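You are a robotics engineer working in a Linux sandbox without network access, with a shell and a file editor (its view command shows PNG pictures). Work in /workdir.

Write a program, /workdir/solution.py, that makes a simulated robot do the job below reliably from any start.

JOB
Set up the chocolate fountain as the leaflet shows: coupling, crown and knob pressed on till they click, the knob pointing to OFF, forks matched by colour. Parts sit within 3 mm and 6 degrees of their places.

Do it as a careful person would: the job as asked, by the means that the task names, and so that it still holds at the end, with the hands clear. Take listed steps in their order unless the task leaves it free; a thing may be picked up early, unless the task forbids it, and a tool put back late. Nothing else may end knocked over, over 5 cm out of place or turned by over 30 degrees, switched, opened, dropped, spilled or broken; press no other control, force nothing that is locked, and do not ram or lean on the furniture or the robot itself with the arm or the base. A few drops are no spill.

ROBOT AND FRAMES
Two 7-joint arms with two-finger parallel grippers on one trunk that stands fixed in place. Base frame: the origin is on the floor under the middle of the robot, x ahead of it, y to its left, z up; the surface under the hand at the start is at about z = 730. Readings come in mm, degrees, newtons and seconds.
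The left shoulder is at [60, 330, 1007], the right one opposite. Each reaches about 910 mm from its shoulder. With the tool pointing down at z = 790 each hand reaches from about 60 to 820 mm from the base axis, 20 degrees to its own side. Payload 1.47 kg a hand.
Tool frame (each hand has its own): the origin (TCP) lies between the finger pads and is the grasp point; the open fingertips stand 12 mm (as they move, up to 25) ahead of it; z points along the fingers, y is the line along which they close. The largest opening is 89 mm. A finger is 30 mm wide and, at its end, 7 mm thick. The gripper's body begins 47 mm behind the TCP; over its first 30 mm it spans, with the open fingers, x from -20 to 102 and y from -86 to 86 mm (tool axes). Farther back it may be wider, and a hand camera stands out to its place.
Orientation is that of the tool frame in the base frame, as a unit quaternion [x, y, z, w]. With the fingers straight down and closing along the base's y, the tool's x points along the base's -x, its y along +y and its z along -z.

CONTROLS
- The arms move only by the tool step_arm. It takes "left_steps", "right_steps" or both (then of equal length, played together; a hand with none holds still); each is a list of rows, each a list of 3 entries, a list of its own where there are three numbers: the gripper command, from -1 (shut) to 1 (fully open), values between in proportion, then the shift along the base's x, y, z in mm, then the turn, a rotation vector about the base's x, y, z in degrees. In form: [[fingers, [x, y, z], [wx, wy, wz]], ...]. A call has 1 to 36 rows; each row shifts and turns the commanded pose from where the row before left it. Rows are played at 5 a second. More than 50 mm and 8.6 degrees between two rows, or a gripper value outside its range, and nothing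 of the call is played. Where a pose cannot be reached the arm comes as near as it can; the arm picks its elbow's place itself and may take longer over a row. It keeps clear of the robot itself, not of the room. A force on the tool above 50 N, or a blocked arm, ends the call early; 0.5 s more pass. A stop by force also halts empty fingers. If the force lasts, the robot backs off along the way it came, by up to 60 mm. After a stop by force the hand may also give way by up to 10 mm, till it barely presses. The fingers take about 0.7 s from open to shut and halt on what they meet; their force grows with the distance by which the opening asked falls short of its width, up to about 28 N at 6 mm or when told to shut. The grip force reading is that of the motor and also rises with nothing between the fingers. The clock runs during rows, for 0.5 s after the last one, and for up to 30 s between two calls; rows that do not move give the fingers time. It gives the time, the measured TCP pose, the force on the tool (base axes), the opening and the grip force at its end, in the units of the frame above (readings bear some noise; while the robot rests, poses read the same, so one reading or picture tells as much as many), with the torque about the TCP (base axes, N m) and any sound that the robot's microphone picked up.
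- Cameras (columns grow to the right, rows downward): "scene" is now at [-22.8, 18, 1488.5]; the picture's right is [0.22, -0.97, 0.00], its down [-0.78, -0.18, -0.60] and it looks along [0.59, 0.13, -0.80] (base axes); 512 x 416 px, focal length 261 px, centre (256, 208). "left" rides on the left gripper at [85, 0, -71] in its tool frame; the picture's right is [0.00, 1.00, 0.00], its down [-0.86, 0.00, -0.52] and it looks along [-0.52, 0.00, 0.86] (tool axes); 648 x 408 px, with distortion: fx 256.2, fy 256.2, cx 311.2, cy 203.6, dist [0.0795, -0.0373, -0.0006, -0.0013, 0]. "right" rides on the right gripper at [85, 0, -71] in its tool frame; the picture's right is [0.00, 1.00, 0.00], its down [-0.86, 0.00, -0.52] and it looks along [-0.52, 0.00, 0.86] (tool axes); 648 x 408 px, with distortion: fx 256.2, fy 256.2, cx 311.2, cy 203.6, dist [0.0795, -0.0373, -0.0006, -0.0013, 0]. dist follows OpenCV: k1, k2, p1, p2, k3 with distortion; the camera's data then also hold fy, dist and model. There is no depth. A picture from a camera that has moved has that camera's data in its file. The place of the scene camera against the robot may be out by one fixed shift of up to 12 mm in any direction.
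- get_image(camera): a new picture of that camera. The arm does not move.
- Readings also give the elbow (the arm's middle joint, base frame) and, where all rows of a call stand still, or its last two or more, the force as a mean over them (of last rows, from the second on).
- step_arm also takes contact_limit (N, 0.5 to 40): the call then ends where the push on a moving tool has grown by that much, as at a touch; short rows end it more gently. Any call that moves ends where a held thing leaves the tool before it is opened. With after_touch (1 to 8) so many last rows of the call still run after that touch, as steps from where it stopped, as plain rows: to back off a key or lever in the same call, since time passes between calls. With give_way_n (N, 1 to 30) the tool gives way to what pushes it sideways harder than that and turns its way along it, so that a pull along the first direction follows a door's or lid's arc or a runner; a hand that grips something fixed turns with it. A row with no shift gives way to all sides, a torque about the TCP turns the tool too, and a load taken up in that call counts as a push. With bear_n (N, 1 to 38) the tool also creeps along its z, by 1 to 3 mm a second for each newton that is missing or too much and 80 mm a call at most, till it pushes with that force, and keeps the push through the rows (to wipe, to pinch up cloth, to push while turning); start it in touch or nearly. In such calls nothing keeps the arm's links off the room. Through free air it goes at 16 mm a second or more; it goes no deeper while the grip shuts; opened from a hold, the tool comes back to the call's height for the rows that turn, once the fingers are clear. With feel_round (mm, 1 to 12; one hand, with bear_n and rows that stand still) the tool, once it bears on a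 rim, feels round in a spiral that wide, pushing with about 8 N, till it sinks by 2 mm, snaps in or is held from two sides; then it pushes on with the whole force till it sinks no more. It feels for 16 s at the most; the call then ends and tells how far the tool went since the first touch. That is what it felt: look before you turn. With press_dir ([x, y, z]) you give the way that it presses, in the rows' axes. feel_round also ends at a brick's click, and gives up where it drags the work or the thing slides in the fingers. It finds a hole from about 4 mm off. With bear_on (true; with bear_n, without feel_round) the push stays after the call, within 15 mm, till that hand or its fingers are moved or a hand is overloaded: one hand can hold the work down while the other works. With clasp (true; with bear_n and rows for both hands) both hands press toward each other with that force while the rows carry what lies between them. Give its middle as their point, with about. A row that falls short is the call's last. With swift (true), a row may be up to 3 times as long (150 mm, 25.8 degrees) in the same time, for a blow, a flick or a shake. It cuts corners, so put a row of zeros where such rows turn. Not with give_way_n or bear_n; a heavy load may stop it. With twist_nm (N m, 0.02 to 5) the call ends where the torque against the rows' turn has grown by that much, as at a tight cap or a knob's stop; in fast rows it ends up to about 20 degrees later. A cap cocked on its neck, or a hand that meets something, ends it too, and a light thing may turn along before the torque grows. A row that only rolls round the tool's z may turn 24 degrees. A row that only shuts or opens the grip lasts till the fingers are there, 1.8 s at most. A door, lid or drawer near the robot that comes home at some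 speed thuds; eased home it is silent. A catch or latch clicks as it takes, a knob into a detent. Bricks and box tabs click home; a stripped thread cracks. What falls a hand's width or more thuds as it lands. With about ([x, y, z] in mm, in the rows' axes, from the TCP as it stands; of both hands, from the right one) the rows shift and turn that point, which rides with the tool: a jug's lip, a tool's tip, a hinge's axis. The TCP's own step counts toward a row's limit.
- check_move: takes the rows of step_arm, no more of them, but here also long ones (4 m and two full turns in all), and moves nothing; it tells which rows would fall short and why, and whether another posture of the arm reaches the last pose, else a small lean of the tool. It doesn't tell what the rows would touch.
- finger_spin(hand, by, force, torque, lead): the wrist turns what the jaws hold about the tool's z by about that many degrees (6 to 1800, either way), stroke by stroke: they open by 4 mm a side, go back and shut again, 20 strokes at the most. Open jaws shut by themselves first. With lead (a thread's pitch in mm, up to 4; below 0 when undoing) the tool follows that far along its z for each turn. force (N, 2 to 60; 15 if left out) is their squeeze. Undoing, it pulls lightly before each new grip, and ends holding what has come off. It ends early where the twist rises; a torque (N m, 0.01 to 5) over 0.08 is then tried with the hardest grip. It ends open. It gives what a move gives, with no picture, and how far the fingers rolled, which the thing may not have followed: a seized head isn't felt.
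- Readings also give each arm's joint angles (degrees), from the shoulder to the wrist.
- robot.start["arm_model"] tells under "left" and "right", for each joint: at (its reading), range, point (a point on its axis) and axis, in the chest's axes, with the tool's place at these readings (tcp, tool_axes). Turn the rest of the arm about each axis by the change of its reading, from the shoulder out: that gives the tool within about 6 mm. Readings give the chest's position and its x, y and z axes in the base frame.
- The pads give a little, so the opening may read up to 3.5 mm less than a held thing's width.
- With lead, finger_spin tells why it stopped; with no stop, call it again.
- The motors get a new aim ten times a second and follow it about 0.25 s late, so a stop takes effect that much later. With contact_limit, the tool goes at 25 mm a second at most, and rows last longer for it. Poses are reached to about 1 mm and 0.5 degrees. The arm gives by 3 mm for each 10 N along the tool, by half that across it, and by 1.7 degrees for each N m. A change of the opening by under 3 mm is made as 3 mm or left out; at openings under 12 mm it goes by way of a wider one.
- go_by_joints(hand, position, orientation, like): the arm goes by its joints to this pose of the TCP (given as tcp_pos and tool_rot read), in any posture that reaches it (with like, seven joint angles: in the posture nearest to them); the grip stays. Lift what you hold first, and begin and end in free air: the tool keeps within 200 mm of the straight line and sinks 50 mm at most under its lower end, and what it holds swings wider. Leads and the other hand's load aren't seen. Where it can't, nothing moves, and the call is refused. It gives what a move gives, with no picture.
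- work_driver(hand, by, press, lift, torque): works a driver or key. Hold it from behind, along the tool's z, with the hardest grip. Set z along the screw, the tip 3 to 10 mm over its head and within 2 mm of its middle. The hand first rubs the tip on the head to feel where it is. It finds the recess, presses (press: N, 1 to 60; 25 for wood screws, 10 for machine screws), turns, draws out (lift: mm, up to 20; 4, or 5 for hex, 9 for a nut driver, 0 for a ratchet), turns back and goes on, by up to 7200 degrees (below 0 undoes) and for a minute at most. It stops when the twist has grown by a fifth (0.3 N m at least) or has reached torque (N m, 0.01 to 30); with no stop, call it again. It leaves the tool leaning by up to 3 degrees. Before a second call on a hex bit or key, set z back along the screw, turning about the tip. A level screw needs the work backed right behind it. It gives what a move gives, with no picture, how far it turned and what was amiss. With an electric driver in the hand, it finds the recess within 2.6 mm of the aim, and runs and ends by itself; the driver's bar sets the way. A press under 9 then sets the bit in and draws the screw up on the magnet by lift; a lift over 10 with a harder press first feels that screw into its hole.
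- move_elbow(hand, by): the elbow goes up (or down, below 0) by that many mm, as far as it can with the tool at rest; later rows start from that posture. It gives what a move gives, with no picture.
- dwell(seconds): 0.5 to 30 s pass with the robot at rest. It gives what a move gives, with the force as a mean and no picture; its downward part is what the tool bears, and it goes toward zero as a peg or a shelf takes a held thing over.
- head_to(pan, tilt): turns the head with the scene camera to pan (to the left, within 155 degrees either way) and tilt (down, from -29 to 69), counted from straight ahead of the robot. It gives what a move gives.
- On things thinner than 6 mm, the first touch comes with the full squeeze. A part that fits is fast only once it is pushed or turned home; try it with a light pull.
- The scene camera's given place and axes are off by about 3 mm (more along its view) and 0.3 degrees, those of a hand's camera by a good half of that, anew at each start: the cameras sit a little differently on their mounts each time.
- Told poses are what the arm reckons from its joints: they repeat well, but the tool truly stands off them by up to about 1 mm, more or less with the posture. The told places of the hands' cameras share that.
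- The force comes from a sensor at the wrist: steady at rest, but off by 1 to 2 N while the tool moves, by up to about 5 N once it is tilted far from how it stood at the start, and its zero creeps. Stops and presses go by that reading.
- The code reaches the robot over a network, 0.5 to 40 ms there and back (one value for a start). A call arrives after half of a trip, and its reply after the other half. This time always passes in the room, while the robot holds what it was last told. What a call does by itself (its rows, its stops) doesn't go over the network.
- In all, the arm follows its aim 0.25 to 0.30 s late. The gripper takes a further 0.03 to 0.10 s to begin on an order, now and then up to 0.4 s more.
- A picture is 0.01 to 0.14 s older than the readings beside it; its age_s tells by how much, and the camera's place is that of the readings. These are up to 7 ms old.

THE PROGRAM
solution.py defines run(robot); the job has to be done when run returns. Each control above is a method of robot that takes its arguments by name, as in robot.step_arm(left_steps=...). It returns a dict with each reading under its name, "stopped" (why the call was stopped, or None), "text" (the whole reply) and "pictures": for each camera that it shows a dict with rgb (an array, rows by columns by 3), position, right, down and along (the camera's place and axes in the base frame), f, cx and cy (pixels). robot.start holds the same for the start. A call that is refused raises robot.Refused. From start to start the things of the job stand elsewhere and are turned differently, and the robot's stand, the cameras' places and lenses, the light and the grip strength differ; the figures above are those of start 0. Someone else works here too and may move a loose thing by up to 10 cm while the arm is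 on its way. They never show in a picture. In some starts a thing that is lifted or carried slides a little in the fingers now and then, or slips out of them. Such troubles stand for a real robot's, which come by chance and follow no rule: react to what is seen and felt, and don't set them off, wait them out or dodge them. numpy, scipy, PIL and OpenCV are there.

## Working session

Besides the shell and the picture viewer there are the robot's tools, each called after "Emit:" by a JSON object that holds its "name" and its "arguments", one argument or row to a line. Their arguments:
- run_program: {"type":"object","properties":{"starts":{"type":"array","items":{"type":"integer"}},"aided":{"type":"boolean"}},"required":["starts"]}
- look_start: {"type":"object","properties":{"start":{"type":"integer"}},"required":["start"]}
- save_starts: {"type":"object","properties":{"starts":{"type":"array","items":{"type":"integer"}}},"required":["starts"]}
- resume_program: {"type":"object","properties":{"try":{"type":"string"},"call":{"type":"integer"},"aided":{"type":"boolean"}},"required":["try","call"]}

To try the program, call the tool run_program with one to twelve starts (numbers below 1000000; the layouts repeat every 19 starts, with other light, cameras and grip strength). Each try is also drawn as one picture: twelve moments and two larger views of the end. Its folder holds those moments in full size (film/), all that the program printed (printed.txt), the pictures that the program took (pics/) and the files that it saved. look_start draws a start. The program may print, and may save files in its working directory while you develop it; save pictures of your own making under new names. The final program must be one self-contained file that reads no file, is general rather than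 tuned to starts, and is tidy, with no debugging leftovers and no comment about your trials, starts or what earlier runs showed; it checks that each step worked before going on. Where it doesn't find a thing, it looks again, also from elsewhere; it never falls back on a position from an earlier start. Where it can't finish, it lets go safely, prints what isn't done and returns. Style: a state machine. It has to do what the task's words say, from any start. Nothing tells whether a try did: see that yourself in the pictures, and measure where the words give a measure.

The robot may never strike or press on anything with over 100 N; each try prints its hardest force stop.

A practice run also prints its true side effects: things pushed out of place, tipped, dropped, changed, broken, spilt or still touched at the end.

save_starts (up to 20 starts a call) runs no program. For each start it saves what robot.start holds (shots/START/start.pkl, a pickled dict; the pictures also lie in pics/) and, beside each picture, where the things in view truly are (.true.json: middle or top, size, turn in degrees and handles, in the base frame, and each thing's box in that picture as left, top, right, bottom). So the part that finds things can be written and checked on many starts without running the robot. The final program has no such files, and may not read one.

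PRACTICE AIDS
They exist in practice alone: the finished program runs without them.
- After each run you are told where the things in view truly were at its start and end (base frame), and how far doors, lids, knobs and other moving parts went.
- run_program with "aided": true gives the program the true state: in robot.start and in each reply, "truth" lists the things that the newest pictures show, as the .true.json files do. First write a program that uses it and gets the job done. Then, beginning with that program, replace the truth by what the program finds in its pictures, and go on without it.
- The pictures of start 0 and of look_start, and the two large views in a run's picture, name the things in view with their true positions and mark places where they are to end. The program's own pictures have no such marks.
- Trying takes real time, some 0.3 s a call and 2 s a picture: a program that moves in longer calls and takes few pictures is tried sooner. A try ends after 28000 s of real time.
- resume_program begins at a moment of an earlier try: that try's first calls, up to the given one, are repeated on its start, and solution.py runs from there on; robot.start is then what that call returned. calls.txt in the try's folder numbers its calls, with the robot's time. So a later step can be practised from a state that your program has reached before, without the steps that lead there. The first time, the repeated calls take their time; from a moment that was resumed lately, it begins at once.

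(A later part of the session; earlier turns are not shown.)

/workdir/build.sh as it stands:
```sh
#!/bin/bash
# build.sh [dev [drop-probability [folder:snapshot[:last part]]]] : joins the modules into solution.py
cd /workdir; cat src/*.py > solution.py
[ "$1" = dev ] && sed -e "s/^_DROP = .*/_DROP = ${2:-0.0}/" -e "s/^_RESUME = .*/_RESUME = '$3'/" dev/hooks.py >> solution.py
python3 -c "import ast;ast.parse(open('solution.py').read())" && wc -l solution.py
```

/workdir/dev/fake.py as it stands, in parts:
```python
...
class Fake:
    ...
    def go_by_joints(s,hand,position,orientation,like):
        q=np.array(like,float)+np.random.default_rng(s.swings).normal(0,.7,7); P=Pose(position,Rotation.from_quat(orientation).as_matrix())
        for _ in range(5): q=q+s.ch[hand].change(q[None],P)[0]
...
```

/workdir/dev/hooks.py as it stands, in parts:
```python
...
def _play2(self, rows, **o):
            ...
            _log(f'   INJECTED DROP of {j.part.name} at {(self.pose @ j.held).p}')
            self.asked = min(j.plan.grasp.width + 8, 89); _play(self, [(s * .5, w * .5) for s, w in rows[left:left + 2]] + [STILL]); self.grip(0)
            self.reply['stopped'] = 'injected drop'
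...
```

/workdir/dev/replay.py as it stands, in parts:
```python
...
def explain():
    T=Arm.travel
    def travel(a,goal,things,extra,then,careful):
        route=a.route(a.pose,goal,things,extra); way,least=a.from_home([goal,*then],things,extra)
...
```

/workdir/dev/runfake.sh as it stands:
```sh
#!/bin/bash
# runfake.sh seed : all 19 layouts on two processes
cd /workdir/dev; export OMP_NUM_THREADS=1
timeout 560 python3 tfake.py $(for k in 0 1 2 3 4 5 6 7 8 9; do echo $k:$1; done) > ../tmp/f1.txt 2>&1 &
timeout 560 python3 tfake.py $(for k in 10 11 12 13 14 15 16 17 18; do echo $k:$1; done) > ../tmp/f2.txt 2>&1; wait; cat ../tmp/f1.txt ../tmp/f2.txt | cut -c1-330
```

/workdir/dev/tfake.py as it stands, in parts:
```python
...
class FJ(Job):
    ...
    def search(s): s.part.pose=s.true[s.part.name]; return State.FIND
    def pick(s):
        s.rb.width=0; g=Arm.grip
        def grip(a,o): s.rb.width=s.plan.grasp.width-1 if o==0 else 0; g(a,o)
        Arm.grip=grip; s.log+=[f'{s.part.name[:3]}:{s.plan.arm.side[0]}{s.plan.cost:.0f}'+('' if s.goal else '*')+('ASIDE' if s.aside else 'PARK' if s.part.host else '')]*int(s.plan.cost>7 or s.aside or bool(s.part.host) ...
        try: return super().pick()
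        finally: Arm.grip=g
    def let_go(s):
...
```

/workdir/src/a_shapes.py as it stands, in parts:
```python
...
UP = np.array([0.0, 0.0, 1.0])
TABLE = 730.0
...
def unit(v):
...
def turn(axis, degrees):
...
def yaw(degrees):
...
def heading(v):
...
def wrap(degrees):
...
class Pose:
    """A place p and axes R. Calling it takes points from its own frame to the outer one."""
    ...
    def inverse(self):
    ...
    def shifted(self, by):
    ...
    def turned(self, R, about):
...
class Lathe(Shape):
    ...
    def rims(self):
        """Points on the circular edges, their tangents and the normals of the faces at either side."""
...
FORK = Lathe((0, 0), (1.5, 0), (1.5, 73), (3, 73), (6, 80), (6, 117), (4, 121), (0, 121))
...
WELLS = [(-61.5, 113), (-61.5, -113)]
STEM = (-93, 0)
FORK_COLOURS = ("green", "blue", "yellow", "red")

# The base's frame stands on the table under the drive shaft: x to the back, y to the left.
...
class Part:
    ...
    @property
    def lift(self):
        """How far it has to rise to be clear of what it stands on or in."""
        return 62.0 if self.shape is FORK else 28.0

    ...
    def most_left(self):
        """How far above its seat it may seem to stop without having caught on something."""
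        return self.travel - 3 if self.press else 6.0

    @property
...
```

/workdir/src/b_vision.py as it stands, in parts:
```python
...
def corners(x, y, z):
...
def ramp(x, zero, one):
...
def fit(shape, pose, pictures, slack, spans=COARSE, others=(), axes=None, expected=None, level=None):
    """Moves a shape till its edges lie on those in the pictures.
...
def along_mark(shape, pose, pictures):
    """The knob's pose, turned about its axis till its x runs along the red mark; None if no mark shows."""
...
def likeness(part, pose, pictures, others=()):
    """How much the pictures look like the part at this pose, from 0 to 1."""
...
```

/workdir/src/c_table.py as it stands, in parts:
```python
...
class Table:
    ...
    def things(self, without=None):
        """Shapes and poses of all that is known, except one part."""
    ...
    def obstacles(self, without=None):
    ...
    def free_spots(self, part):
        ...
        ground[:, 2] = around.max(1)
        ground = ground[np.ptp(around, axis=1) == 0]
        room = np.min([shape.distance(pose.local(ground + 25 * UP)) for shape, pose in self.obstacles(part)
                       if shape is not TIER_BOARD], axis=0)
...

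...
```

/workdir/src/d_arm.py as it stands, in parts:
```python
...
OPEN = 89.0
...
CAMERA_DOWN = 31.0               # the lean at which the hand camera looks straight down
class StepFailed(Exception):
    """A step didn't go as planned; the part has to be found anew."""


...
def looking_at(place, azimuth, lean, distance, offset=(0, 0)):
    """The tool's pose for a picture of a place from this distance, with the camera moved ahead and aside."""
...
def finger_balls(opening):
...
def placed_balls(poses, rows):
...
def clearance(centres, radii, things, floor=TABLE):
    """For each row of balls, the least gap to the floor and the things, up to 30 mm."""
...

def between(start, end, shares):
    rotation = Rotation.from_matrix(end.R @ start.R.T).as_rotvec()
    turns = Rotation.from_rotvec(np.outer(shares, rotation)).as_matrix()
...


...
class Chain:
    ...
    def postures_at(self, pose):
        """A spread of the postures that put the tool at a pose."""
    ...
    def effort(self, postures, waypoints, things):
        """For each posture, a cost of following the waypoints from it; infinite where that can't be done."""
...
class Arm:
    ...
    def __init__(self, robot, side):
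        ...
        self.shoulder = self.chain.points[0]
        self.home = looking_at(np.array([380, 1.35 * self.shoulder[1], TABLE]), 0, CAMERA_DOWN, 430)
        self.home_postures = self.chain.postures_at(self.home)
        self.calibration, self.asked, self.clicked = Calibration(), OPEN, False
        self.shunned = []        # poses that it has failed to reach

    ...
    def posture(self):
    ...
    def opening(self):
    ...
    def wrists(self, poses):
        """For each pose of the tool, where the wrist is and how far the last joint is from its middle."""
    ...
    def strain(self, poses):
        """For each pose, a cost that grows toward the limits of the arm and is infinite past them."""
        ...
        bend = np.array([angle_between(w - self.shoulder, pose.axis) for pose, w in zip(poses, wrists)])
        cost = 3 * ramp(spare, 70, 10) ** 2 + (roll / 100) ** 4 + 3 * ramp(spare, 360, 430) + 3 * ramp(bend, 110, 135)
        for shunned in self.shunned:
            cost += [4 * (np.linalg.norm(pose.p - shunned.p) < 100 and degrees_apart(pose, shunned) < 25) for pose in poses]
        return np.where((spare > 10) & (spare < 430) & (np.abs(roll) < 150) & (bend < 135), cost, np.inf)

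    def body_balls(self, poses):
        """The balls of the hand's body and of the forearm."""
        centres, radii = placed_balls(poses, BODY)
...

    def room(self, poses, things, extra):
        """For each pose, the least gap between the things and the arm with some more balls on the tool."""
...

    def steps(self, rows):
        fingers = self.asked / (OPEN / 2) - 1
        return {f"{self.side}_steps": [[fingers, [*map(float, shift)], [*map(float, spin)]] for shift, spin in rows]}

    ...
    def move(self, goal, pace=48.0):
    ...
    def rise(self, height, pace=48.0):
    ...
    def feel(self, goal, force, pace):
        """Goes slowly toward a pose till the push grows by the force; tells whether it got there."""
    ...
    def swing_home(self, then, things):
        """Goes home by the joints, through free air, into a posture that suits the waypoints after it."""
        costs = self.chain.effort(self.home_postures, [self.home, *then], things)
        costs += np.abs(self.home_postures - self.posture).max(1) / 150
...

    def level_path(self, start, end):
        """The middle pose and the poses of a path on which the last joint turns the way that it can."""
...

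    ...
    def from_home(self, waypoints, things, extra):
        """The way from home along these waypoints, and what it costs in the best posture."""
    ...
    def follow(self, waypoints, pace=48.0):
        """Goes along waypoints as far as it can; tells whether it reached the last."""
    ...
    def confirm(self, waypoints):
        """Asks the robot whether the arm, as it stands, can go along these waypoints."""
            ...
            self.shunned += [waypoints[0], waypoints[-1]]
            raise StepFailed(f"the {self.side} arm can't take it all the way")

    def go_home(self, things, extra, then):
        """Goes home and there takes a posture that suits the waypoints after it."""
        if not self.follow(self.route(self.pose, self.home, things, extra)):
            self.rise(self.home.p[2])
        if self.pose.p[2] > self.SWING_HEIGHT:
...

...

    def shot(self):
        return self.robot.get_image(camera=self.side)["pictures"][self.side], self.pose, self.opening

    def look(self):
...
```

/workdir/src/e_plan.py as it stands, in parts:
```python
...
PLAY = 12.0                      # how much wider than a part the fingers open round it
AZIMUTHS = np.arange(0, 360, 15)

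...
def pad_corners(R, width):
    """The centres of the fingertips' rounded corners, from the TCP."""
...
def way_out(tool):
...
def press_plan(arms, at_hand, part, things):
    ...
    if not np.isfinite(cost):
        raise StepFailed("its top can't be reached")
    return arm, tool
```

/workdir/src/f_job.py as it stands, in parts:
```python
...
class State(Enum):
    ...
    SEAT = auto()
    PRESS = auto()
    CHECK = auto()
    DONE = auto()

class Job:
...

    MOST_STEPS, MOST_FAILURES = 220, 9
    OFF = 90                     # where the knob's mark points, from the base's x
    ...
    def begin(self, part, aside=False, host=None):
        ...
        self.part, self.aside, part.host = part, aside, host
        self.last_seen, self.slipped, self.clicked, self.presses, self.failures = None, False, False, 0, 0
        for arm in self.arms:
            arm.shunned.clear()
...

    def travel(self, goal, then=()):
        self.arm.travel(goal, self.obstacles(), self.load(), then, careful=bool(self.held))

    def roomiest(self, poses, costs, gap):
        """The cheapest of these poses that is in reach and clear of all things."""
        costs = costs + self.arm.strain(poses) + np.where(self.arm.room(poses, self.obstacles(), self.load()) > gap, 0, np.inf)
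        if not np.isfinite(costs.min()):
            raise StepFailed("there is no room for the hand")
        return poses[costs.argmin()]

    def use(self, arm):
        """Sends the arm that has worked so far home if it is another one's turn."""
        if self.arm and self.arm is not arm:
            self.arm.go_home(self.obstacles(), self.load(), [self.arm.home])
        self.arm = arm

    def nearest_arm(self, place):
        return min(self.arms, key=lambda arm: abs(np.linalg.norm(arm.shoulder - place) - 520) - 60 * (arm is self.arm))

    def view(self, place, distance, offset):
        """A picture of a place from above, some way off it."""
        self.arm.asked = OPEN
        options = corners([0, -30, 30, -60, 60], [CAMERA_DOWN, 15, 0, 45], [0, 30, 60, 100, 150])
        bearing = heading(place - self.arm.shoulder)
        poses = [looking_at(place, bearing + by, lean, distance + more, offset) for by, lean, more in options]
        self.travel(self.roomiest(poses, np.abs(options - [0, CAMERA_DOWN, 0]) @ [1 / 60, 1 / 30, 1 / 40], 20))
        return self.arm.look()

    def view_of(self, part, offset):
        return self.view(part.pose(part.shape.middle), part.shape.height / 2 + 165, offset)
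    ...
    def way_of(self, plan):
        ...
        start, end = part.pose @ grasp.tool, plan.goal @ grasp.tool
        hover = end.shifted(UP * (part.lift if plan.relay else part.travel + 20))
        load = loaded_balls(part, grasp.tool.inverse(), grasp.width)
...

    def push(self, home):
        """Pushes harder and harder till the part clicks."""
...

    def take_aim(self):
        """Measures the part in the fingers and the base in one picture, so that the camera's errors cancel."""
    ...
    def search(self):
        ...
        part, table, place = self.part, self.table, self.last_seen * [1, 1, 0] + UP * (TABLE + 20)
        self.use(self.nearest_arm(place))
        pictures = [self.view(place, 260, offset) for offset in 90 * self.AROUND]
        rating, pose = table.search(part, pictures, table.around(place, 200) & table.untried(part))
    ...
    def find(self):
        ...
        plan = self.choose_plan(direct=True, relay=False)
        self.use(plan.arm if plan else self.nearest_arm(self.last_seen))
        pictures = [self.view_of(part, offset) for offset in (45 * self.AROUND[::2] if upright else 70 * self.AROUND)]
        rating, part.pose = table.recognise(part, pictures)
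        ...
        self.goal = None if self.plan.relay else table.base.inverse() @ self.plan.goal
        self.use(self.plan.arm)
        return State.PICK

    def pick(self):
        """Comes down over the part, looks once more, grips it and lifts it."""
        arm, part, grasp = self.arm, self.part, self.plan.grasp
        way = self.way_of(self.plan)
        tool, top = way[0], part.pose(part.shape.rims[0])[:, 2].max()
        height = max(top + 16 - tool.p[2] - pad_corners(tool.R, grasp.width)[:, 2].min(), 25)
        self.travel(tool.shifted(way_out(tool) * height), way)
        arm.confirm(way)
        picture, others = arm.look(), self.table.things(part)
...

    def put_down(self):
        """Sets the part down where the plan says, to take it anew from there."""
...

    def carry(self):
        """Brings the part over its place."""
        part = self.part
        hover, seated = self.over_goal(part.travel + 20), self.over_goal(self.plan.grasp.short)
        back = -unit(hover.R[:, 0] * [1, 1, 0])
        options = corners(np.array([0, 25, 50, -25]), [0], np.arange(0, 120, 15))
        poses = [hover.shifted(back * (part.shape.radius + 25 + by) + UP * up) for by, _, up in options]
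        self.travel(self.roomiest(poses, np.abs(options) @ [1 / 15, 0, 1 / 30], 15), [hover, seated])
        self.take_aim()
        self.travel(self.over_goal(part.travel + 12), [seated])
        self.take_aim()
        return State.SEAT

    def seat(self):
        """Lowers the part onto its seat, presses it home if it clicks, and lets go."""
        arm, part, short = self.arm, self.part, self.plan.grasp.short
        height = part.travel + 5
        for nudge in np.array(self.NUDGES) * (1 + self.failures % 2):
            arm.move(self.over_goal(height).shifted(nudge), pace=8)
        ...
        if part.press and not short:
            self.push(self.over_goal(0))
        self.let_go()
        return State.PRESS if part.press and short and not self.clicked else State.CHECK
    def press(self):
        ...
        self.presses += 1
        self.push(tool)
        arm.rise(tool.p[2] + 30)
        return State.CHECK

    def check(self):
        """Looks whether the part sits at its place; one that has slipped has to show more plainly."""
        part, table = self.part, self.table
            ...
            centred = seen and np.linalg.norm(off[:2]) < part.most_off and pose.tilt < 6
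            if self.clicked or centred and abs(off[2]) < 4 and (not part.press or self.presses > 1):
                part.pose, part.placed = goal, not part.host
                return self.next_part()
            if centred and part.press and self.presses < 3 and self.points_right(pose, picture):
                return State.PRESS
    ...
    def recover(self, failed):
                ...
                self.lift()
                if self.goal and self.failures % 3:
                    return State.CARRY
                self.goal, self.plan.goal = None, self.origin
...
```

```bash
cd /workdir; cp -r src tmp/src_v4; cat > tmp/ed.py <<'E'
import re
def sub(f,a,b,n=1):
    s=open(f).read(); assert s.count(a)>=1,(f,a); assert n!=1 or s.count(a)==1,(f,a,s.count(a)); open(f,'w').write(s.replace(a,b))
A,B,C,D,E,F=['/workdir/src/'+x+'.py' for x in ('a_shapes','b_vision','c_table','d_arm','e_plan','f_job')]
E
cat > tmp/e1.py <<'E'
from ed import *
sub(A,'''        return self.travel - 3 if self.press else 6.0
''','''        return self.travel - 3 if self.press else 35.0 if self.shape is FORK else 6.0
''')
sub(A,'''STEM = (-93, 0)
''','''STEM = (-93, 0)
PEG = (0, -95, 0)                # where the auger stands on its board
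''')
sub(C,'''        ground = ground[np.ptp(around, axis=1) == 0]
''','''        off_peg = np.linalg.norm(ground - self.boards[1][1](PEG), axis=1) > part.shape.reach + 15
        ground = ground[(np.ptp(around, axis=1) == 0) & off_peg]
''')
sub(D,'''    """A step didn't go as planned; the part has to be found anew."""
''','''    """A step didn't go as planned."""


class OutOfReach(StepFailed):
    """The arm has no way to where it should go."""
''')
sub(D,'''        self.home = looking_at(np.array([380, 1.35 * self.shoulder[1], TABLE]), 0, CAMERA_DOWN, 430)
        self.home_postures = self.chain.postures_at(self.home)
''','''        self.home = looking_at(np.array([520, 1.45 * self.shoulder[1], TABLE]), 0, CAMERA_DOWN, 430)
        self.home_postures = self.chain.postures_at(self.home)
        self.other_arm = np.array([self.shoulder, self.wrists([self.home])[0][0], self.home.p]) * [1, -1, 1]
''')
sub(D,'''        cost = 3 * ramp(spare, 70, 10) ** 2 + (roll / 100) ** 4 + 3 * ramp(spare, 360, 430) + 3 * ramp(bend, 110, 135)
''','''        hands = np.array([wrists, [pose.p for pose in poses]])
        apart = np.linalg.norm(hands[:, :, None] - self.other_arm, axis=-1).min((0, 2))
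        cost = (roll / 100) ** 4 + 3 * (ramp(spare, 70, 10) ** 2 + ramp(spare, 360, 430) + ramp(bend, 110, 135)
                                        + ramp(apart, 300, 230))
''')
sub(D,'''        return np.where((spare > 10) & (spare < 430) & (np.abs(roll) < 150) & (bend < 135), cost, np.inf)
''','''        return np.where((spare > 10) & (spare < 430) & (np.abs(roll) < 150) & (bend < 135) & (apart > 230), cost, np.inf)
''')
sub(D,'''    def steps(self, rows):
''','''    def roomiest(self, poses, costs, things, extra, gap):
        """The cost and the pose of the cheapest of these poses that is in reach and clear of the things."""
        costs = costs + self.strain(poses) + np.where(self.room(poses, things, extra) > gap, 0, np.inf)
        return costs.min(), poses[costs.argmin()]

    def viewpoint(self, place, distance, offset, things):
        """The cost and the pose of the best view of a place from above, some way off it."""
        options = corners([0, -30, 30, -60, 60], [CAMERA_DOWN, 15, 0, 45], [0, 30, 60, 100, 150])
        bearing = heading(place - self.shoulder)
        poses = [looking_at(place, bearing + by, lean, distance + more, offset) for by, lean, more in options]
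        costs = np.abs(options - [0, CAMERA_DOWN, 0]) @ [1 / 60, 1 / 30, 1 / 40]
        return self.roomiest(poses, costs, things, finger_balls(OPEN), 20)

    def steps(self, rows):
''')
s=open(D).read()
a=s.index('        costs = self.chain.effort(self.home_postures, [self.home, *then], things)'); b=s.index('    def level_path')
s=s[:a]+'''        way, orientation = [self.home, *then], Rotation.from_matrix(self.home.R).as_quat().tolist()
        costs = self.chain.effort(self.home_postures, way, things)
        order = np.argsort(costs + np.abs(self.home_postures - self.posture).max(1) / 150)
        for k in order[:min(np.isfinite(costs).sum(), 8)]:
            with suppress(self.robot.Refused):
                self.reply = self.robot.go_by_joints(hand=self.side, position=self.home.p.tolist(),
                                                     orientation=orientation, like=self.home_postures[k].tolist())
                if self.effort(way, things) < costs[k] + 2:
                    return

'''+s[b:]
a=s.index('    def travel(self, goal'); b=s.index('    def shot(self)')
s=s[:a]+'''    def travel(self, goal, things, extra, then, loaded):
        """Goes to a pose in a posture that also suits the waypoints after it; an empty hand may go by way of home."""
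        route = self.route(self.pose, goal, things, extra)
        cost = self.effort([*route, *then], things)
        if cost > 2 and not loaded:
            anew, least = self.from_home([goal, *then], things, extra)
            if least + 2 < cost:
                self.go_home(things, extra, anew)
                route = self.route(self.pose, goal, things, extra)
                cost = self.effort([*route, *then], things)
        if not np.isfinite(cost) or not self.follow(route, 32 if loaded else 48):
            self.shunned += [goal, *then[-1:]]
            raise OutOfReach(f"the {self.side} arm can't get there")

'''+s[b:]
open(D,'w').write(s)
sub(D,'''    def body_balls(self, poses):
''','''    def effort(self, waypoints, things):
        """What it costs the joints, as they stand, to follow these waypoints."""
        return self.chain.effort(self.posture[None], waypoints, things)[0]

    def body_balls(self, poses):
''')
sub(D,'''            raise StepFailed(f"the {self.side} arm can't take it all the way")''','''            raise OutOfReach(f"the {self.side} arm can't take it all the way")''')
sub(D,'''def between(start, end, shares):
''','''def free_to_open(pose, way, things):
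    """The first pose along a way from this one in which the fingers have room at any opening."""
    poses = [pose.shifted(way * by) for by in range(0, 200, 8)]
    fingers = np.vstack([finger_balls(opening) for opening in (0, 30, 60, OPEN)])
    return poses[np.argmax(clearance(*placed_balls(poses, fingers), things) > 10)]


def between(start, end, shares):
''')
sub(E,'''        raise StepFailed("its top can't be reached")''','''        raise OutOfReach("its top can't be reached")''')

sub(F,'''    PRESS = auto()
''','''    PRESS = auto()
    DIAL = auto()
''')
sub(F,'MOST_STEPS, MOST_FAILURES = 220, 9','MOST_STEPS, MOST_FAILURES = 260, 14')
sub(F,'''        self.last_seen, self.slipped, self.clicked, self.presses, self.failures = None, False, False, 0, 0
''','''        self.last_seen, self.slipped, self.clicked = None, False, False
        self.presses = self.turns = self.failures = 0
''')
s=open(F).read()
a=s.index('    def travel(self, goal'); b=s.index('    def view_of')
s=s[:a]+'''    def travel(self, goal, then=()):
        self.arm.travel(goal, self.obstacles(), self.load(), then, loaded=bool(self.held))

    def use(self, arm):
        """Sends the arm that has worked so far home if it is another one's turn."""
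        if self.arm and self.arm is not arm:
            self.arm.go_home(self.obstacles(), self.load(), [self.arm.home])
        self.arm = arm

    def spread_fingers(self):
        """Has the fingers open wide as the hand goes on; it rises first if they have no room for that."""
        if self.arm.asked < OPEN:
            self.arm.rise(free_to_open(self.arm.pose, UP, self.obstacles()).p[2])
            self.arm.asked = OPEN

    def view(self, place, distance, offset):
        """A picture of a place; the arm at work takes it, unless the other one is much better placed."""
        views = [(*arm.viewpoint(place, distance, offset, self.obstacles()), arm) for arm in self.arms]
        cost, pose, arm = min(views, key=lambda view: view[0] + 4 * (view[2] is not self.arm))
        if not np.isfinite(cost):
            raise OutOfReach("there is no room for the hand")
        self.use(arm)
        self.spread_fingers()
        self.travel(pose)
        return arm.look()

'''+s[b:]
a=s.index('    def push(self, home)'); b=s.index('    def take_aim')
s=s[:a]+'''    def push(self, home, forces):
        """Pushes harder and harder till the part clicks."""
        for force in forces:
            if not self.clicked:
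                self.arm.feel(home.shifted(-UP * (force / 3 + 3)), force, 1.2)
                self.clicked = self.arm.clicked

    def askew(self, pose, picture):
        """By how much the knob's mark misses OFF, or None if it doesn't show; other parts have no direction."""
        if self.part.name != "knob":
            return 0.0
        marked = along_mark(self.part.shape, pose, [picture])
        return marked and wrap(heading(marked.R[:, 0]) - heading(self.table.base.R[:, 0]) - self.OFF)

'''+s[b:]
a=s.index('    def pick(self)'); b=s.index('    def put_down')
s=s[:a]+'''    def pick(self):
        """Grips the part and lifts it."""
        self.take()
        self.origin, self.slipped, self.presses = self.part.pose, False, 0
        self.lift()
        return State.CARRY if self.goal else State.PUT_DOWN

'''+s[b:]
a=s.index('    def carry(self)'); b=s.index('    def seat(self)')
s=s[:a]+'''    def carry(self):
        """Brings the part over its place; beside it, where the seat shows better, it takes aim for a first time."""
        part, arm = self.part, self.arm
        hover, seated = self.over_goal(part.travel + HOVER), self.over_goal(self.plan.grasp.short)
        back = -unit(hover.R[:, 0] * [1, 1, 0])
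        options = corners(np.array([0, 25, 50, -25]), [0], np.arange(0, 120, 15))
        poses = [hover.shifted(back * (part.shape.radius + 25 + by) + UP * up) for by, _, up in options]
        cost, beside = arm.roomiest(poses, np.abs(options) @ [1 / 15, 0, 1 / 30], self.obstacles(), self.load(), 15)
        if np.isfinite(cost):
            with suppress(OutOfReach):
                self.travel(beside, [hover, seated])
                self.take_aim()
        self.travel(self.over_goal(part.travel + HOVER), [seated])
        self.take_aim()
        return State.SEAT

'''+s[b:]
open(F,'w').write(s)
sub(F,'''    def lift(self):
''','''    def take(self):
        """Comes down over the part, looks once more and grips it."""
        arm, part, grasp = self.plan.arm, self.part, self.plan.grasp
        self.use(arm)
        self.spread_fingers()
        way = self.way_of(self.plan)
        tool, top, out = way[0], part.pose(part.shape.rims[0])[:, 2].max(), way_out(way[0])
        height = max(top + 16 - tool.p[2] - pad_corners(tool.R, grasp.width)[:, 2].min(), 25)
        above = free_to_open(tool.shifted(out * height), out, self.obstacles())
        self.travel(above, way)
        arm.confirm(way)
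        picture, others = arm.look(), self.table.things(part)
        pose = fit(part.shape, part.pose, [picture], (3, 3, 1, 1, 1, 0.01), others=others, axes=np.eye(3))
        if np.linalg.norm(pose.p - part.pose.p) > 5 or likeness(part, pose, [picture], others) < self.table.LIKELY:
            raise StepFailed("it has moved")
        part.pose, arm.asked = pose, grasp.width + PLAY
        arm.move((pose @ grasp.tool).shifted(above.p - tool.p - 6 * out), pace=2)
        if not arm.feel(pose @ grasp.tool, 6, 4):
            raise StepFailed("the fingers met something")
        arm.grip(0)
        if abs(arm.opening + 1 - grasp.width) > 3.5:
            arm.grip(grasp.width + PLAY)
            raise StepFailed("the grip is not as wide as the part")
        held = arm.pose.inverse() @ pose
        self.held = held.shifted([0, -held(part.shape.middle)[1], 0])

    def lift(self):
''')
sub(F,'''        self.use(self.nearest_arm(place))
''','')
sub(F,'''        self.use(plan.arm if plan else self.nearest_arm(self.last_seen))
''','''        self.use(plan.arm if plan else self.arm)
''')
sub(F,'''        self.use(self.plan.arm)
        return State.PICK''','''        return State.PICK''')
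sub(F,'part.lift if plan.relay else part.travel + 20','part.lift if plan.relay else part.travel + HOVER')
sub(F,'''        height = part.travel + 5
''','''        height = part.travel + HOVER - 5
''')
sub(F,'''            self.push(self.over_goal(0))
''','''            self.push(self.over_goal(0), (12, 15, 18, 21, 24))
''')
sub(F,'''        self.push(tool)
''','''        self.push(tool, (14, 22, 30, 38))
''')
sub(F,'''    def check(self):
''','''    def dial(self):
        """Grips the knob where it sits and turns its mark to OFF."""
        self.turns += 1
        if self.turns > 3:
            raise StepFailed("it won't turn to OFF")
        self.take()
        pose, goal = self.part.pose, self.table.base @ self.goal
        self.arm.move(self.arm.pose.turned(yaw(wrap(heading(goal.R[:, 0]) - heading(pose.R[:, 0]))), pose.p))
        self.let_go()
        return State.CHECK

    def check(self):
''')
sub(F,'''            if self.clicked or centred and abs''','''            askew = self.askew(pose, picture)
            if self.clicked and askew and abs(askew) > 3 + min(self.turns, 2):
                part.pose = goal @ Pose(R=yaw(askew))
                return State.DIAL
            if self.clicked or centred and abs''')
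sub(F,'self.presses < 3 and self.points_right(pose, picture):','self.presses < 3 and askew is not None and abs(askew) < 5:')
sub(F,'''                if self.goal and self.failures % 3:
''','''                if self.goal and failed is not State.CARRY and self.failures % 3:
''')
sub(E,'''AZIMUTHS = np''','''HOVER = 25.0                     # how far over the mouth of its seat a part is brought
AZIMUTHS = np''')
E
cd tmp && python3 e1.py && cd .. && sed -i 's/def pick(s):/def take(s):/; s/return super().pick()/return super().take()/' dev/tfake.py && sed -i "s/self.asked = min(j.plan/self.asked = min(j.plan/" dev/hooks.py && sed -i 's/normal(0,.7,7)/normal(0,2,7)/' dev/fake.py && sed -i 's/then,careful/then,loaded/g' dev/replay.py && ./build.sh && bash dev/runfake.sh 0
```

```text
2048 solution.py
0 0 664s sw20 short0 gap18@large tier real17 cou:r9 OK
1 0 607s sw10 short0 gap13@coupling real16 cou:l10 OK
2 0 608s sw15 short1 gap13@coupling real16 cou:l9 OK
3 0 633s sw16 short1 gap18@large tier real17 cou:l10 OK
4 0 717s sw19 short2 gap11@coupling real28 cou:l25* cou:r12 OK
5 0 622s sw14 short0 gap18@large tier real15 cou:r10 OK
6 0 635s sw17 short0 gap13@coupling real17 cou:l9 OK
7 0 662s sw19 short1 gap18@large tier real19 cou:l15 OK
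8 0 647s sw15 short0 gap14@raspberries real18 cou:r10 OK
9 0 635s sw10 short0 gap18@large tier real18 cou:l9 yel:l0PARK OK
10 0 659s sw18 short1 gap12@coupling real16 cou:l13 OK
11 0 641s sw16 short1 gap18@large tier real14 cou:r10 OK
12 0 594s sw7 short0 gap17@tower real17 cou:l12 OK
13 0 609s sw12 short0 gap18@large tier real16 cou:r10 OK
14 0 637s sw13 short1 gap17@tower real24 cou:r9 tow:r12* OK
15 0 645s sw18 short0 gap13@coupling real19 cou:l9 OK
16 0 731s sw23 short1 gap11@coupling real23 cou:l26* cou:r12 OK
17 0 682s sw17 short2 gap11@coupling real23 cou:r21* cou:r16 OK
18 0 665s sw15 short1 gap17@raspberries real24 cou:r14 OK
```

```bash
cd /workdir; bash dev/runfake.sh 1; bash dev/runfake.sh 2
```

```text
0 1 656s sw16 short1 gap17@knob real19 cou:r10 OK
1 1 634s sw15 short0 gap13@coupling real19 cou:l9 <large tier: the right arm can't take it all the way> OK
2 1 640s sw17 short0 gap18@large tier real18 cou:r10 OK
3 1 632s sw16 short0 gap13@coupling real17 cou:l9 OK
4 1 650s sw15 short1 gap18@middle tier real22 cou:r9 OK
5 1 621s sw14 short0 gap18@large tier real15 cou:r10 OK
6 1 613s sw13 short0 gap18@large tier real16 cou:l10 OK
7 1 653s sw19 short1 gap18@large tier real16 cou:l8 OK
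8 1 633s sw15 short1 gap13@coupling real17 cou:l10 OK
9 1 649s sw11 short0 gap18@large tier real19 cou:l11 yel:l0PARK OK
10 1 638s sw15 short2 gap13@coupling real18 cou:r9 OK
11 1 648s sw16 short0 gap18@large tier real16 cou:r10 OK
12 1 609s sw13 short0 gap13@coupling real19 cou:l9 tow:r9 OK
13 1 624s sw13 short0 gap11@coupling real14 cou:r12 OK
14 1 616s sw13 short0 gap16@tower real16 cou:l9 tow:r8 OK
15 1 683s sw22 short0 gap13@coupling real19 cou:l9 OK
16 1 675s sw20 short1 gap13@coupling real18 cou:l10 OK
17 1 672s sw15 short2 gap10@coupling real23 cou:l21* cou:l12 OK
18 1 683s sw19 short0 gap13@coupling real23 cou:l10 OK
0 2 643s sw15 short1 gap13@coupling real17 cou:l9 OK
1 2 644s sw16 short0 gap18@middle tier real17 cou:r9 OK
2 2 625s sw14 short0 gap18@large tier real17 cou:l11 OK
3 2 653s sw18 short0 gap18@large tier real17 cou:r9 OK
4 2 645s sw14 short0 gap13@coupling real23 cou:l10 OK
5 2 613s sw16 short0 gap18@large tier real15 cou:r9 OK
6 2 607s sw13 short0 gap13@coupling real17 cou:r9 OK
7 2 641s sw16 short0 gap18@large tier real18 cou:r9 OK
8 2 650s sw16 short1 gap14@raspberries real19 cou:r10 OK
9 2 699s sw18 short1 gap18@large tier real21 cou:r9 yel:l0PARK OK
10 2 639s sw15 short0 gap18@middle tier real16 cou:l10 OK
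11 2 598s sw10 short1 gap18@large tier real15 cou:l10 OK
12 2 662s sw17 short0 gap15@tower real17 cou:r9 OK
13 2 593s sw10 short0 gap18@large tier real15 cou:r9 OK
14 2 636s sw12 short1 gap17@tower real23 cou:l9 tow:r12* OK
15 2 735s sw21 short3 gap18@middle tier real22 cou:r9 <marshmallows: the right arm can't take it all the way> <marshmallows: the right arm can't get there> OK
16 2 678s sw21 short0 gap18@large tier real20 cou:l10 OK
17 2 660s sw16 short2 gap11@coupling real24 cou:l20* cou:l12 OK
18 2 780s sw25 short3 gap11@coupling real33 cou:r21* cou:r12 OK
```

```bash
cd /workdir; cat > tmp/e2.py <<'E'
from ed import *
sub(D,'''        if not self.follow(self.route(self.pose, self.home, things, extra)):
''','''        if np.isinf(self.effort(self.route(self.pose, self.home, things, extra), things)):
            self.rise(self.home.p[2])
        if not self.follow(self.route(self.pose, self.home, things, extra)):
''')
E
cd tmp && python3 e2.py; cd ..; ./build.sh dev; sed -n '/def recover/,/def finish/p' src/f_job.py
```

```text
2194 solution.py
    def recover(self, failed):
        """Backs off after a failed step and names the state to go on with."""
        part, arm = self.part, self.arm
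        self.failures += 1
        if self.failures >= self.MOST_FAILURES:
            return State.DONE
        if not arm:
            return State.SURVEY
        try:
            if self.holds() and self.clicked:
                self.let_go()
            elif self.holds():
                self.lift()
                if self.goal and failed is not State.CARRY and self.failures % 3:
                    return State.CARRY
                self.goal, self.plan.goal = None, self.origin
                return State.PUT_DOWN
            else:
                if self.held:
                    self.last_seen, self.slipped = (arm.pose @ self.held).p, True
                    self.held = part.pose = None
                arm.rise(arm.pose.p[2] + 40)
        except (StepFailed, self.robot.Refused):
            return self.recover(failed)
        if self.clicked or self.goal and failed in (State.CARRY, State.SEAT, State.PRESS) and self.near_seat(self.last_seen):
            return State.CHECK
        return State.FIND if part.pose else State.SURVEY if self.last_seen is None else State.SEARCH

    def finish(self):
```

Emit:
{"name": "run_program", "arguments": {
  "starts": [20,21,22,23,24,25,26]
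}}

```text
start 20: the program ran to its end; ended at 829 s after 492 calls; force stops 0; side effects: none; picture: runs/016_start20/film.png
truly, at the start (base frame, mm): fountain base middle [506.0, 112.0, 766.0], turned -84.0 degrees; fountain basin middle [562.0, 390.0, 759.0], turned -90.0 degrees; fountain auger middle [550.0, -290.0, 796.0], turned -90.0 degrees; fountain tower middle [713.0, -356.0, 793.0], turned 96.0 degrees; large tier middle [635.0, -140.0, 753.0], turned -90.0 degrees; middle tier middle [502.0, -130.0, 753.0], turned -90.0 degrees; small tier middle [426.0, -258.0, 753.0], turned -18.0 degrees; cup of raspberries middle [427.0, 515.0, 761.0], turned 14.0 degrees; cup of marshmallows middle [654.0, 568.0, 756.0], turned -98.0 degrees; fondue fork middle [679.0, 392.0, 801.0], turned -90.0 degrees; fondue fork middle [679.0, 504.0, 801.0], turned -90.0 degrees; fondue fork middle [679.0, 336.0, 801.0], turned -90.0 degrees; fondue fork middle [679.0, 448.0, 801.0], turned -90.0 degrees; drive coupling middle [358.0, -32.0, 740.0], turned -114.0 degrees; fountain crown middle [538.0, -215.0, 749.0], turned -90.0 degrees; control knob middle [357.0, -158.0, 739.0], turned 164.0 degrees
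truly, at the end (base frame, mm): fountain base middle [506.0, 112.0, 766.0], turned -84.0 degrees; fountain basin middle [529.0, 115.0, 809.0], turned -83.0 degrees; fountain auger middle [528.0, 114.0, 860.0], turned -83.0 degrees; fountain tower middle [529.0, 114.0, 857.0], turned 101.0 degrees; large tier middle [529.0, 115.0, 840.0], turned -87.0 degrees; middle tier middle [529.0, 115.0, 868.0], turned -84.0 degrees; small tier middle [528.0, 114.0, 896.0], turned -26.0 degrees; cup of raspberries middle [455.0, 220.0, 760.0], turned -9.0 degrees; cup of marshmallows middle [480.0, -5.0, 760.0], turned -57.0 degrees; fondue fork middle [524.0, 244.0, 811.0], turned -84.0 degrees; fondue fork middle [567.0, 217.0, 811.0], turned -99.0 degrees; fondue fork middle [591.0, 25.0, 811.0], turned -84.0 degrees; fondue fork middle [557.0, -14.0, 811.0], turned -98.0 degrees; fountain crown middle [529.0, 114.0, 921.0], turned -84.0 degrees; control knob middle [436.0, 104.0, 759.0], turned -83.0 degrees; basin board middle [550.0, 420.0, 755.0], turned -90.0 degrees
knob: it slipped
knob: it doesn't sit at its place
The fountain is set up.
END robot 828s real 1740s calls 492 pics 124

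start 21: the program ran to its end; ended at 872 s after 525 calls; force stops 0; side effects: none; picture: runs/016_start21/film.png
truly, at the start (base frame, mm): fountain base middle [620.0, 120.0, 766.0], turned -86.0 degrees; fountain basin middle [612.0, 390.0, 759.0], turned -90.0 degrees; fountain auger middle [591.0, -288.0, 796.0], turned -89.0 degrees; fountain tower middle [793.0, -305.0, 793.0], turned 36.0 degrees; large tier middle [675.0, -137.0, 753.0], turned -89.0 degrees; middle tier middle [542.0, -129.0, 753.0], turned -89.0 degrees; small tier middle [428.0, -327.0, 749.0], turned -160.0 degrees; cup of raspberries middle [551.0, 582.0, 751.0], turned 27.0 degrees; cup of marshmallows middle [431.0, 313.0, 758.0], turned -163.0 degrees; fondue fork middle [729.0, 392.0, 801.0], turned -90.0 degrees; fondue fork middle [729.0, 504.0, 801.0], turned -90.0 degrees; fondue fork middle [729.0, 336.0, 801.0], turned -90.0 degrees; fondue fork middle [729.0, 448.0, 801.0], turned -90.0 degrees; drive coupling middle [442.0, 24.0, 740.0], turned -78.0 degrees; fountain crown middle [578.0, -213.0, 749.0], turned -89.0 degrees; control knob middle [419.0, -178.0, 739.0], turned 104.0 degrees
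truly, at the end (base frame, mm): fountain base middle [620.0, 120.0, 766.0], turned -86.0 degrees; fountain basin middle [642.0, 120.0, 809.0], turned -85.0 degrees; fountain auger middle [642.0, 121.0, 860.0], turned -88.0 degrees; fountain tower middle [642.0, 121.0, 857.0], turned 30.0 degrees; large tier middle [643.0, 122.0, 840.0], turned -86.0 degrees; middle tier middle [643.0, 121.0, 868.0], turned -87.0 degrees; small tier middle [643.0, 121.0, 896.0], turned 171.0 degrees; cup of raspberries middle [572.0, 230.0, 760.0], turned 15.0 degrees; cup of marshmallows middle [589.0, 4.0, 760.0], turned -160.0 degrees; fondue fork middle [646.0, 252.0, 811.0], turned -86.0 degrees; fondue fork middle [684.0, 221.0, 811.0], turned -101.0 degrees; fondue fork middle [701.0, 30.0, 811.0], turned -87.0 degrees; fondue fork middle [661.0, -8.0, 810.0], turned -85.0 degrees; fountain crown middle [642.0, 121.0, 921.0], turned -85.0 degrees; control knob middle [550.0, 115.0, 759.0], turned -86.0 degrees; basin board middle [600.0, 420.0, 755.0], turned -90.0 degrees
tower: stopped in row 5 (right hand): the held thing left the tool; the commanded pose is now the measured one
The fountain is set up.
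END robot 872s real 1830s calls 525 pics 128

start 22: the program ran to its end; ended at 755 s after 429 calls; force stops 0; side effects: none; picture: runs/016_start22/film.png
truly, at the start (base frame, mm): fountain base middle [576.0, 59.0, 766.0], turned -94.0 degrees; fountain basin middle [563.0, 358.0, 759.0], turned -90.0 degrees; fountain auger middle [550.0, -340.0, 796.0], turned -90.0 degrees; fountain tower middle [369.0, -368.0, 793.0], turned 53.0 degrees; large tier middle [635.0, -190.0, 753.0], turned -90.0 degrees; middle tier middle [502.0, -180.0, 753.0], turned -90.0 degrees; small tier middle [564.0, -430.0, 743.0], turned 130.0 degrees; cup of raspberries middle [456.0, 490.0, 761.0], turned -24.0 degrees; cup of marshmallows middle [367.0, 328.0, 751.0], turned -84.0 degrees; fondue fork middle [680.0, 359.0, 801.0], turned -90.0 degrees; fondue fork middle [681.0, 471.0, 801.0], turned -90.0 degrees; fondue fork middle [680.0, 303.0, 801.0], turned -90.0 degrees; fondue fork middle [680.0, 415.0, 801.0], turned -90.0 degrees; drive coupling middle [347.0, -156.0, 740.0], turned 180.0 degrees; fountain crown middle [582.0, -289.0, 749.0], turned -101.0 degrees; control knob middle [350.0, -246.0, 739.0], turned 129.0 degrees
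truly, at the end (base frame, mm): fountain base middle [576.0, 59.0, 766.0], turned -94.0 degrees; fountain basin middle [597.0, 58.0, 809.0], turned -93.0 degrees; fountain auger middle [598.0, 58.0, 860.0], turned -94.0 degrees; fountain tower middle [598.0, 57.0, 857.0], turned 50.0 degrees; large tier middle [598.0, 58.0, 840.0], turned -78.0 degrees; middle tier middle [598.0, 57.0, 868.0], turned -94.0 degrees; small tier middle [598.0, 58.0, 896.0], turned 127.0 degrees; cup of raspberries middle [544.0, 175.0, 760.0], turned -28.0 degrees; cup of marshmallows middle [530.0, -52.0, 760.0], turned -88.0 degrees; fondue fork middle [619.0, 186.0, 810.0], turned -95.0 degrees; fondue fork middle [655.0, 152.0, 811.0], turned -109.0 degrees; fondue fork middle [640.0, -41.0, 811.0], turned -94.0 degrees; fondue fork middle [604.0, -73.0, 811.0], turned -93.0 degrees; fountain crown middle [598.0, 57.0, 921.0], turned -105.0 degrees; control knob middle [506.0, 64.0, 759.0], turned -93.0 degrees; basin board middle [551.0, 388.0, 755.0], turned -90.0 degrees
The fountain is set up.
END robot 755s real 1539s calls 429 pics 105

start 23: the program ran to its end; ended at 879 s after 525 calls; force stops 0; side effects: none; picture: runs/016_start23/film.png
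truly, at the start (base frame, mm): fountain base middle [462.0, 158.0, 766.0], turned -87.0 degrees; fountain basin middle [512.0, 440.0, 759.0], turned -90.0 degrees; fountain auger middle [500.0, -240.0, 796.0], turned -90.0 degrees; fountain tower middle [422.0, -309.0, 793.0], turned -17.0 degrees; large tier middle [585.0, -90.0, 753.0], turned -90.0 degrees; middle tier middle [452.0, -80.0, 753.0], turned -90.0 degrees; small tier middle [392.0, -218.0, 753.0], turned -177.0 degrees; cup of raspberries middle [527.0, 636.0, 751.0], turned -106.0 degrees; cup of marshmallows middle [333.0, 541.0, 759.0], turned -51.0 degrees; fondue fork middle [629.0, 442.0, 801.0], turned -90.0 degrees; fondue fork middle [629.0, 554.0, 801.0], turned -90.0 degrees; fondue fork middle [629.0, 386.0, 801.0], turned -90.0 degrees; fondue fork middle [629.0, 498.0, 801.0], turned -90.0 degrees; drive coupling middle [323.0, -38.0, 740.0], turned -81.0 degrees; fountain crown middle [488.0, -165.0, 749.0], turned -90.0 degrees; control knob middle [337.0, -133.0, 745.0], turned 60.0 degrees
truly, at the end (base frame, mm): fountain base middle [462.0, 158.0, 766.0], turned -87.0 degrees; fountain basin middle [484.0, 160.0, 809.0], turned -83.0 degrees; fountain auger middle [484.0, 159.0, 860.0], turned -87.0 degrees; fountain tower middle [484.0, 160.0, 857.0], turned -14.0 degrees; large tier middle [484.0, 161.0, 840.0], turned -87.0 degrees; middle tier middle [484.0, 161.0, 868.0], turned -87.0 degrees; small tier middle [484.0, 160.0, 896.0], turned -174.0 degrees; cup of raspberries middle [417.0, 269.0, 760.0], turned 153.0 degrees; cup of marshmallows middle [429.0, 43.0, 760.0], turned -152.0 degrees; fondue fork middle [491.0, 292.0, 810.0], turned -86.0 degrees; fondue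 fork middle [531.0, 259.0, 810.0], turned -102.0 degrees; fondue fork middle [542.0, 67.0, 811.0], turned -91.0 degrees; fondue fork middle [505.0, 30.0, 810.0], turned -87.0 degrees; fountain crown middle [484.0, 160.0, 921.0], turned -87.0 degrees; control knob middle [392.0, 154.0, 759.0], turned -88.0 degrees; basin board middle [500.0, 470.0, 755.0], turned -90.0 degrees
basin: stopped in row 4 (left hand): the held thing left the tool; the commanded pose is now the measured one
crown: it caught on the way down
crown: it caught on the way down
The fountain is set up.
END robot 879s real 1858s calls 525 pics 135

start 24: the program ran to its end; ended at 757 s after 430 calls; force stops 0; side effects: none; picture: runs/016_start24/film.png
truly, at the start (base frame, mm): fountain base middle [645.0, 54.0, 766.0], turned -91.0 degrees; fountain basin middle [606.0, 321.0, 759.0], turned 87.0 degrees; fountain auger middle [650.0, -340.0, 796.0], turned -90.0 degrees; fountain tower middle [720.0, -333.0, 802.0], turned 93.0 degrees; large tier middle [735.0, -190.0, 753.0], turned -90.0 degrees; middle tier middle [602.0, -180.0, 753.0], turned -90.0 degrees; small tier middle [508.0, -399.0, 749.0], turned -180.0 degrees; cup of raspberries middle [472.0, 483.0, 756.0], turned -30.0 degrees; cup of marshmallows middle [584.0, 482.0, 761.0], turned 68.0 degrees; fondue fork middle [779.0, 354.0, 801.0], turned -90.0 degrees; fondue fork middle [778.0, 466.0, 801.0], turned -90.0 degrees; fondue fork middle [779.0, 298.0, 801.0], turned -90.0 degrees; fondue fork middle [778.0, 410.0, 801.0], turned -90.0 degrees; drive coupling middle [466.0, -170.0, 740.0], turned 150.0 degrees; fountain crown middle [638.0, -265.0, 749.0], turned -90.0 degrees; control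 knob middle [520.0, -199.0, 749.0], turned -54.0 degrees
truly, at the end (base frame, mm): fountain base middle [645.0, 54.0, 766.0], turned -91.0 degrees; fountain basin middle [668.0, 54.0, 809.0], turned 86.0 degrees; fountain auger middle [668.0, 54.0, 860.0], turned -91.0 degrees; fountain tower middle [668.0, 55.0, 857.0], turned 92.0 degrees; large tier middle [669.0, 55.0, 840.0], turned -91.0 degrees; middle tier middle [669.0, 55.0, 868.0], turned -91.0 degrees; small tier middle [668.0, 55.0, 896.0], turned -166.0 degrees; cup of raspberries middle [608.0, 168.0, 760.0], turned -16.0 degrees; cup of marshmallows middle [603.0, -59.0, 760.0], turned 63.0 degrees; fondue fork middle [683.0, 185.0, 811.0], turned -92.0 degrees; fondue fork middle [722.0, 148.0, 810.0], turned -106.0 degrees; fondue fork middle [714.0, -44.0, 810.0], turned -91.0 degrees; fondue fork middle [678.0, -77.0, 810.0], turned -91.0 degrees; fountain crown middle [668.0, 55.0, 921.0], turned -91.0 degrees; control knob middle [575.0, 55.0, 759.0], turned -90.0 degrees; basin board middle [650.0, 382.0, 755.0], turned -89.0 degrees
The fountain is set up.
END robot 757s real 1605s calls 430 pics 108

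start 25: the program ran to its end; ended at 764 s after 443 calls; force stops 0; side effects: none; picture: runs/016_start25/film.png
truly, at the start (base frame, mm): fountain base middle [572.0, 63.0, 766.0], turned -90.0 degrees; fountain basin middle [513.0, 417.0, 759.0], turned -179.0 degrees; fountain auger middle [550.0, -340.0, 796.0], turned -90.0 degrees; fountain tower middle [748.0, -348.0, 793.0], turned -43.0 degrees; large tier middle [635.0, -190.0, 753.0], turned -90.0 degrees; middle tier middle [502.0, -180.0, 753.0], turned -90.0 degrees; small tier middle [398.0, -370.0, 749.0], turned 167.0 degrees; cup of raspberries middle [646.0, 527.0, 751.0], turned 167.0 degrees; cup of marshmallows middle [372.0, 331.0, 756.0], turned 117.0 degrees; fondue fork middle [679.0, 342.0, 801.0], turned -90.0 degrees; fondue fork middle [679.0, 454.0, 801.0], turned -90.0 degrees; fondue fork middle [679.0, 286.0, 801.0], turned -90.0 degrees; drive coupling middle [420.0, -170.0, 750.0], turned -3.0 degrees; fountain crown middle [538.0, -265.0, 749.0], turned -90.0 degrees; control knob middle [415.0, -250.0, 749.0], turned 114.0 degrees; tier board middle [550.0, -245.0, 741.0], turned -90.0 degrees
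truly, at the end (base frame, mm): fountain base middle [572.0, 63.0, 766.0], turned -90.0 degrees; fountain basin middle [595.0, 63.0, 809.0], turned -179.0 degrees; fountain auger middle [594.0, 63.0, 860.0], turned -90.0 degrees; fountain tower middle [595.0, 64.0, 857.0], turned -44.0 degrees; large tier middle [595.0, 64.0, 840.0], turned -91.0 degrees; middle tier middle [594.0, 63.0, 868.0], turned -91.0 degrees; small tier middle [595.0, 63.0, 896.0], turned 152.0 degrees; cup of raspberries middle [534.0, 176.0, 760.0], turned 167.0 degrees; cup of marshmallows middle [531.0, -51.0, 760.0], turned 103.0 degrees; fondue fork middle [609.0, 192.0, 811.0], turned -89.0 degrees; fondue fork middle [648.0, 158.0, 811.0], turned -106.0 degrees; fondue fork middle [644.0, -32.0, 811.0], turned -90.0 degrees; fondue fork middle [603.0, -68.0, 810.0], turned -90.0 degrees; fountain crown middle [595.0, 64.0, 921.0], turned -90.0 degrees; control knob middle [501.0, 63.0, 759.0], turned -91.0 degrees; basin board middle [550.0, 370.0, 755.0], turned -90.0 degrees
The fountain is set up.
END robot 764s real 1593s calls 443 pics 109

start 26: the program ran to its end; ended at 772 s after 440 calls; force stops 0; side effects: none; picture: runs/016_start26/film.png
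truly, at the start (base frame, mm): fountain base middle [558.0, 67.0, 766.0], turned -86.0 degrees; fountain basin middle [565.0, 355.0, 759.0], turned -175.0 degrees; fountain auger middle [550.0, -340.0, 796.0], turned -90.0 degrees; fountain tower middle [608.0, -358.0, 802.0], turned -155.0 degrees; large tier middle [635.0, -190.0, 753.0], turned -90.0 degrees; middle tier middle [502.0, -180.0, 753.0], turned -90.0 degrees; small tier middle [380.0, -330.0, 750.0], turned 159.0 degrees; cup of raspberries middle [404.0, 393.0, 761.0], turned 20.0 degrees; cup of marshmallows middle [555.0, 515.0, 757.0], turned 88.0 degrees; fondue fork middle [680.0, 345.0, 801.0], turned -89.0 degrees; fondue fork middle [677.0, 457.0, 801.0], turned -89.0 degrees; fondue fork middle [681.0, 289.0, 801.0], turned -89.0 degrees; fondue fork middle [679.0, 401.0, 801.0], turned -89.0 degrees; drive coupling middle [371.0, -180.0, 740.0], turned -106.0 degrees; fountain crown middle [576.0, -287.0, 749.0], turned -86.0 degrees; control knob middle [428.0, -225.0, 749.0], turned -90.0 degrees
truly, at the end (base frame, mm): fountain base middle [558.0, 67.0, 766.0], turned -86.0 degrees; fountain basin middle [580.0, 69.0, 809.0], turned -172.0 degrees; fountain auger middle [580.0, 69.0, 860.0], turned -86.0 degrees; fountain tower middle [581.0, 69.0, 857.0], turned -152.0 degrees; large tier middle [581.0, 69.0, 840.0], turned -86.0 degrees; middle tier middle [581.0, 70.0, 868.0], turned -87.0 degrees; small tier middle [581.0, 69.0, 896.0], turned 165.0 degrees; cup of raspberries middle [511.0, 177.0, 760.0], turned 39.0 degrees; cup of marshmallows middle [527.0, -49.0, 760.0], turned 70.0 degrees; fondue fork middle [583.0, 199.0, 810.0], turned -85.0 degrees; fondue fork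 middle [621.0, 169.0, 811.0], turned -96.0 degrees; fondue fork middle [636.0, -23.0, 810.0], turned -92.0 degrees; fondue fork middle [600.0, -59.0, 811.0], turned -85.0 degrees; fountain crown middle [581.0, 69.0, 921.0], turned -83.0 degrees; control knob middle [487.0, 62.0, 759.0], turned -86.0 degrees; basin board middle [550.0, 371.0, 755.0], turned -89.0 degrees
The fountain is set up.
END robot 772s real 1586s calls 440 pics 109
```

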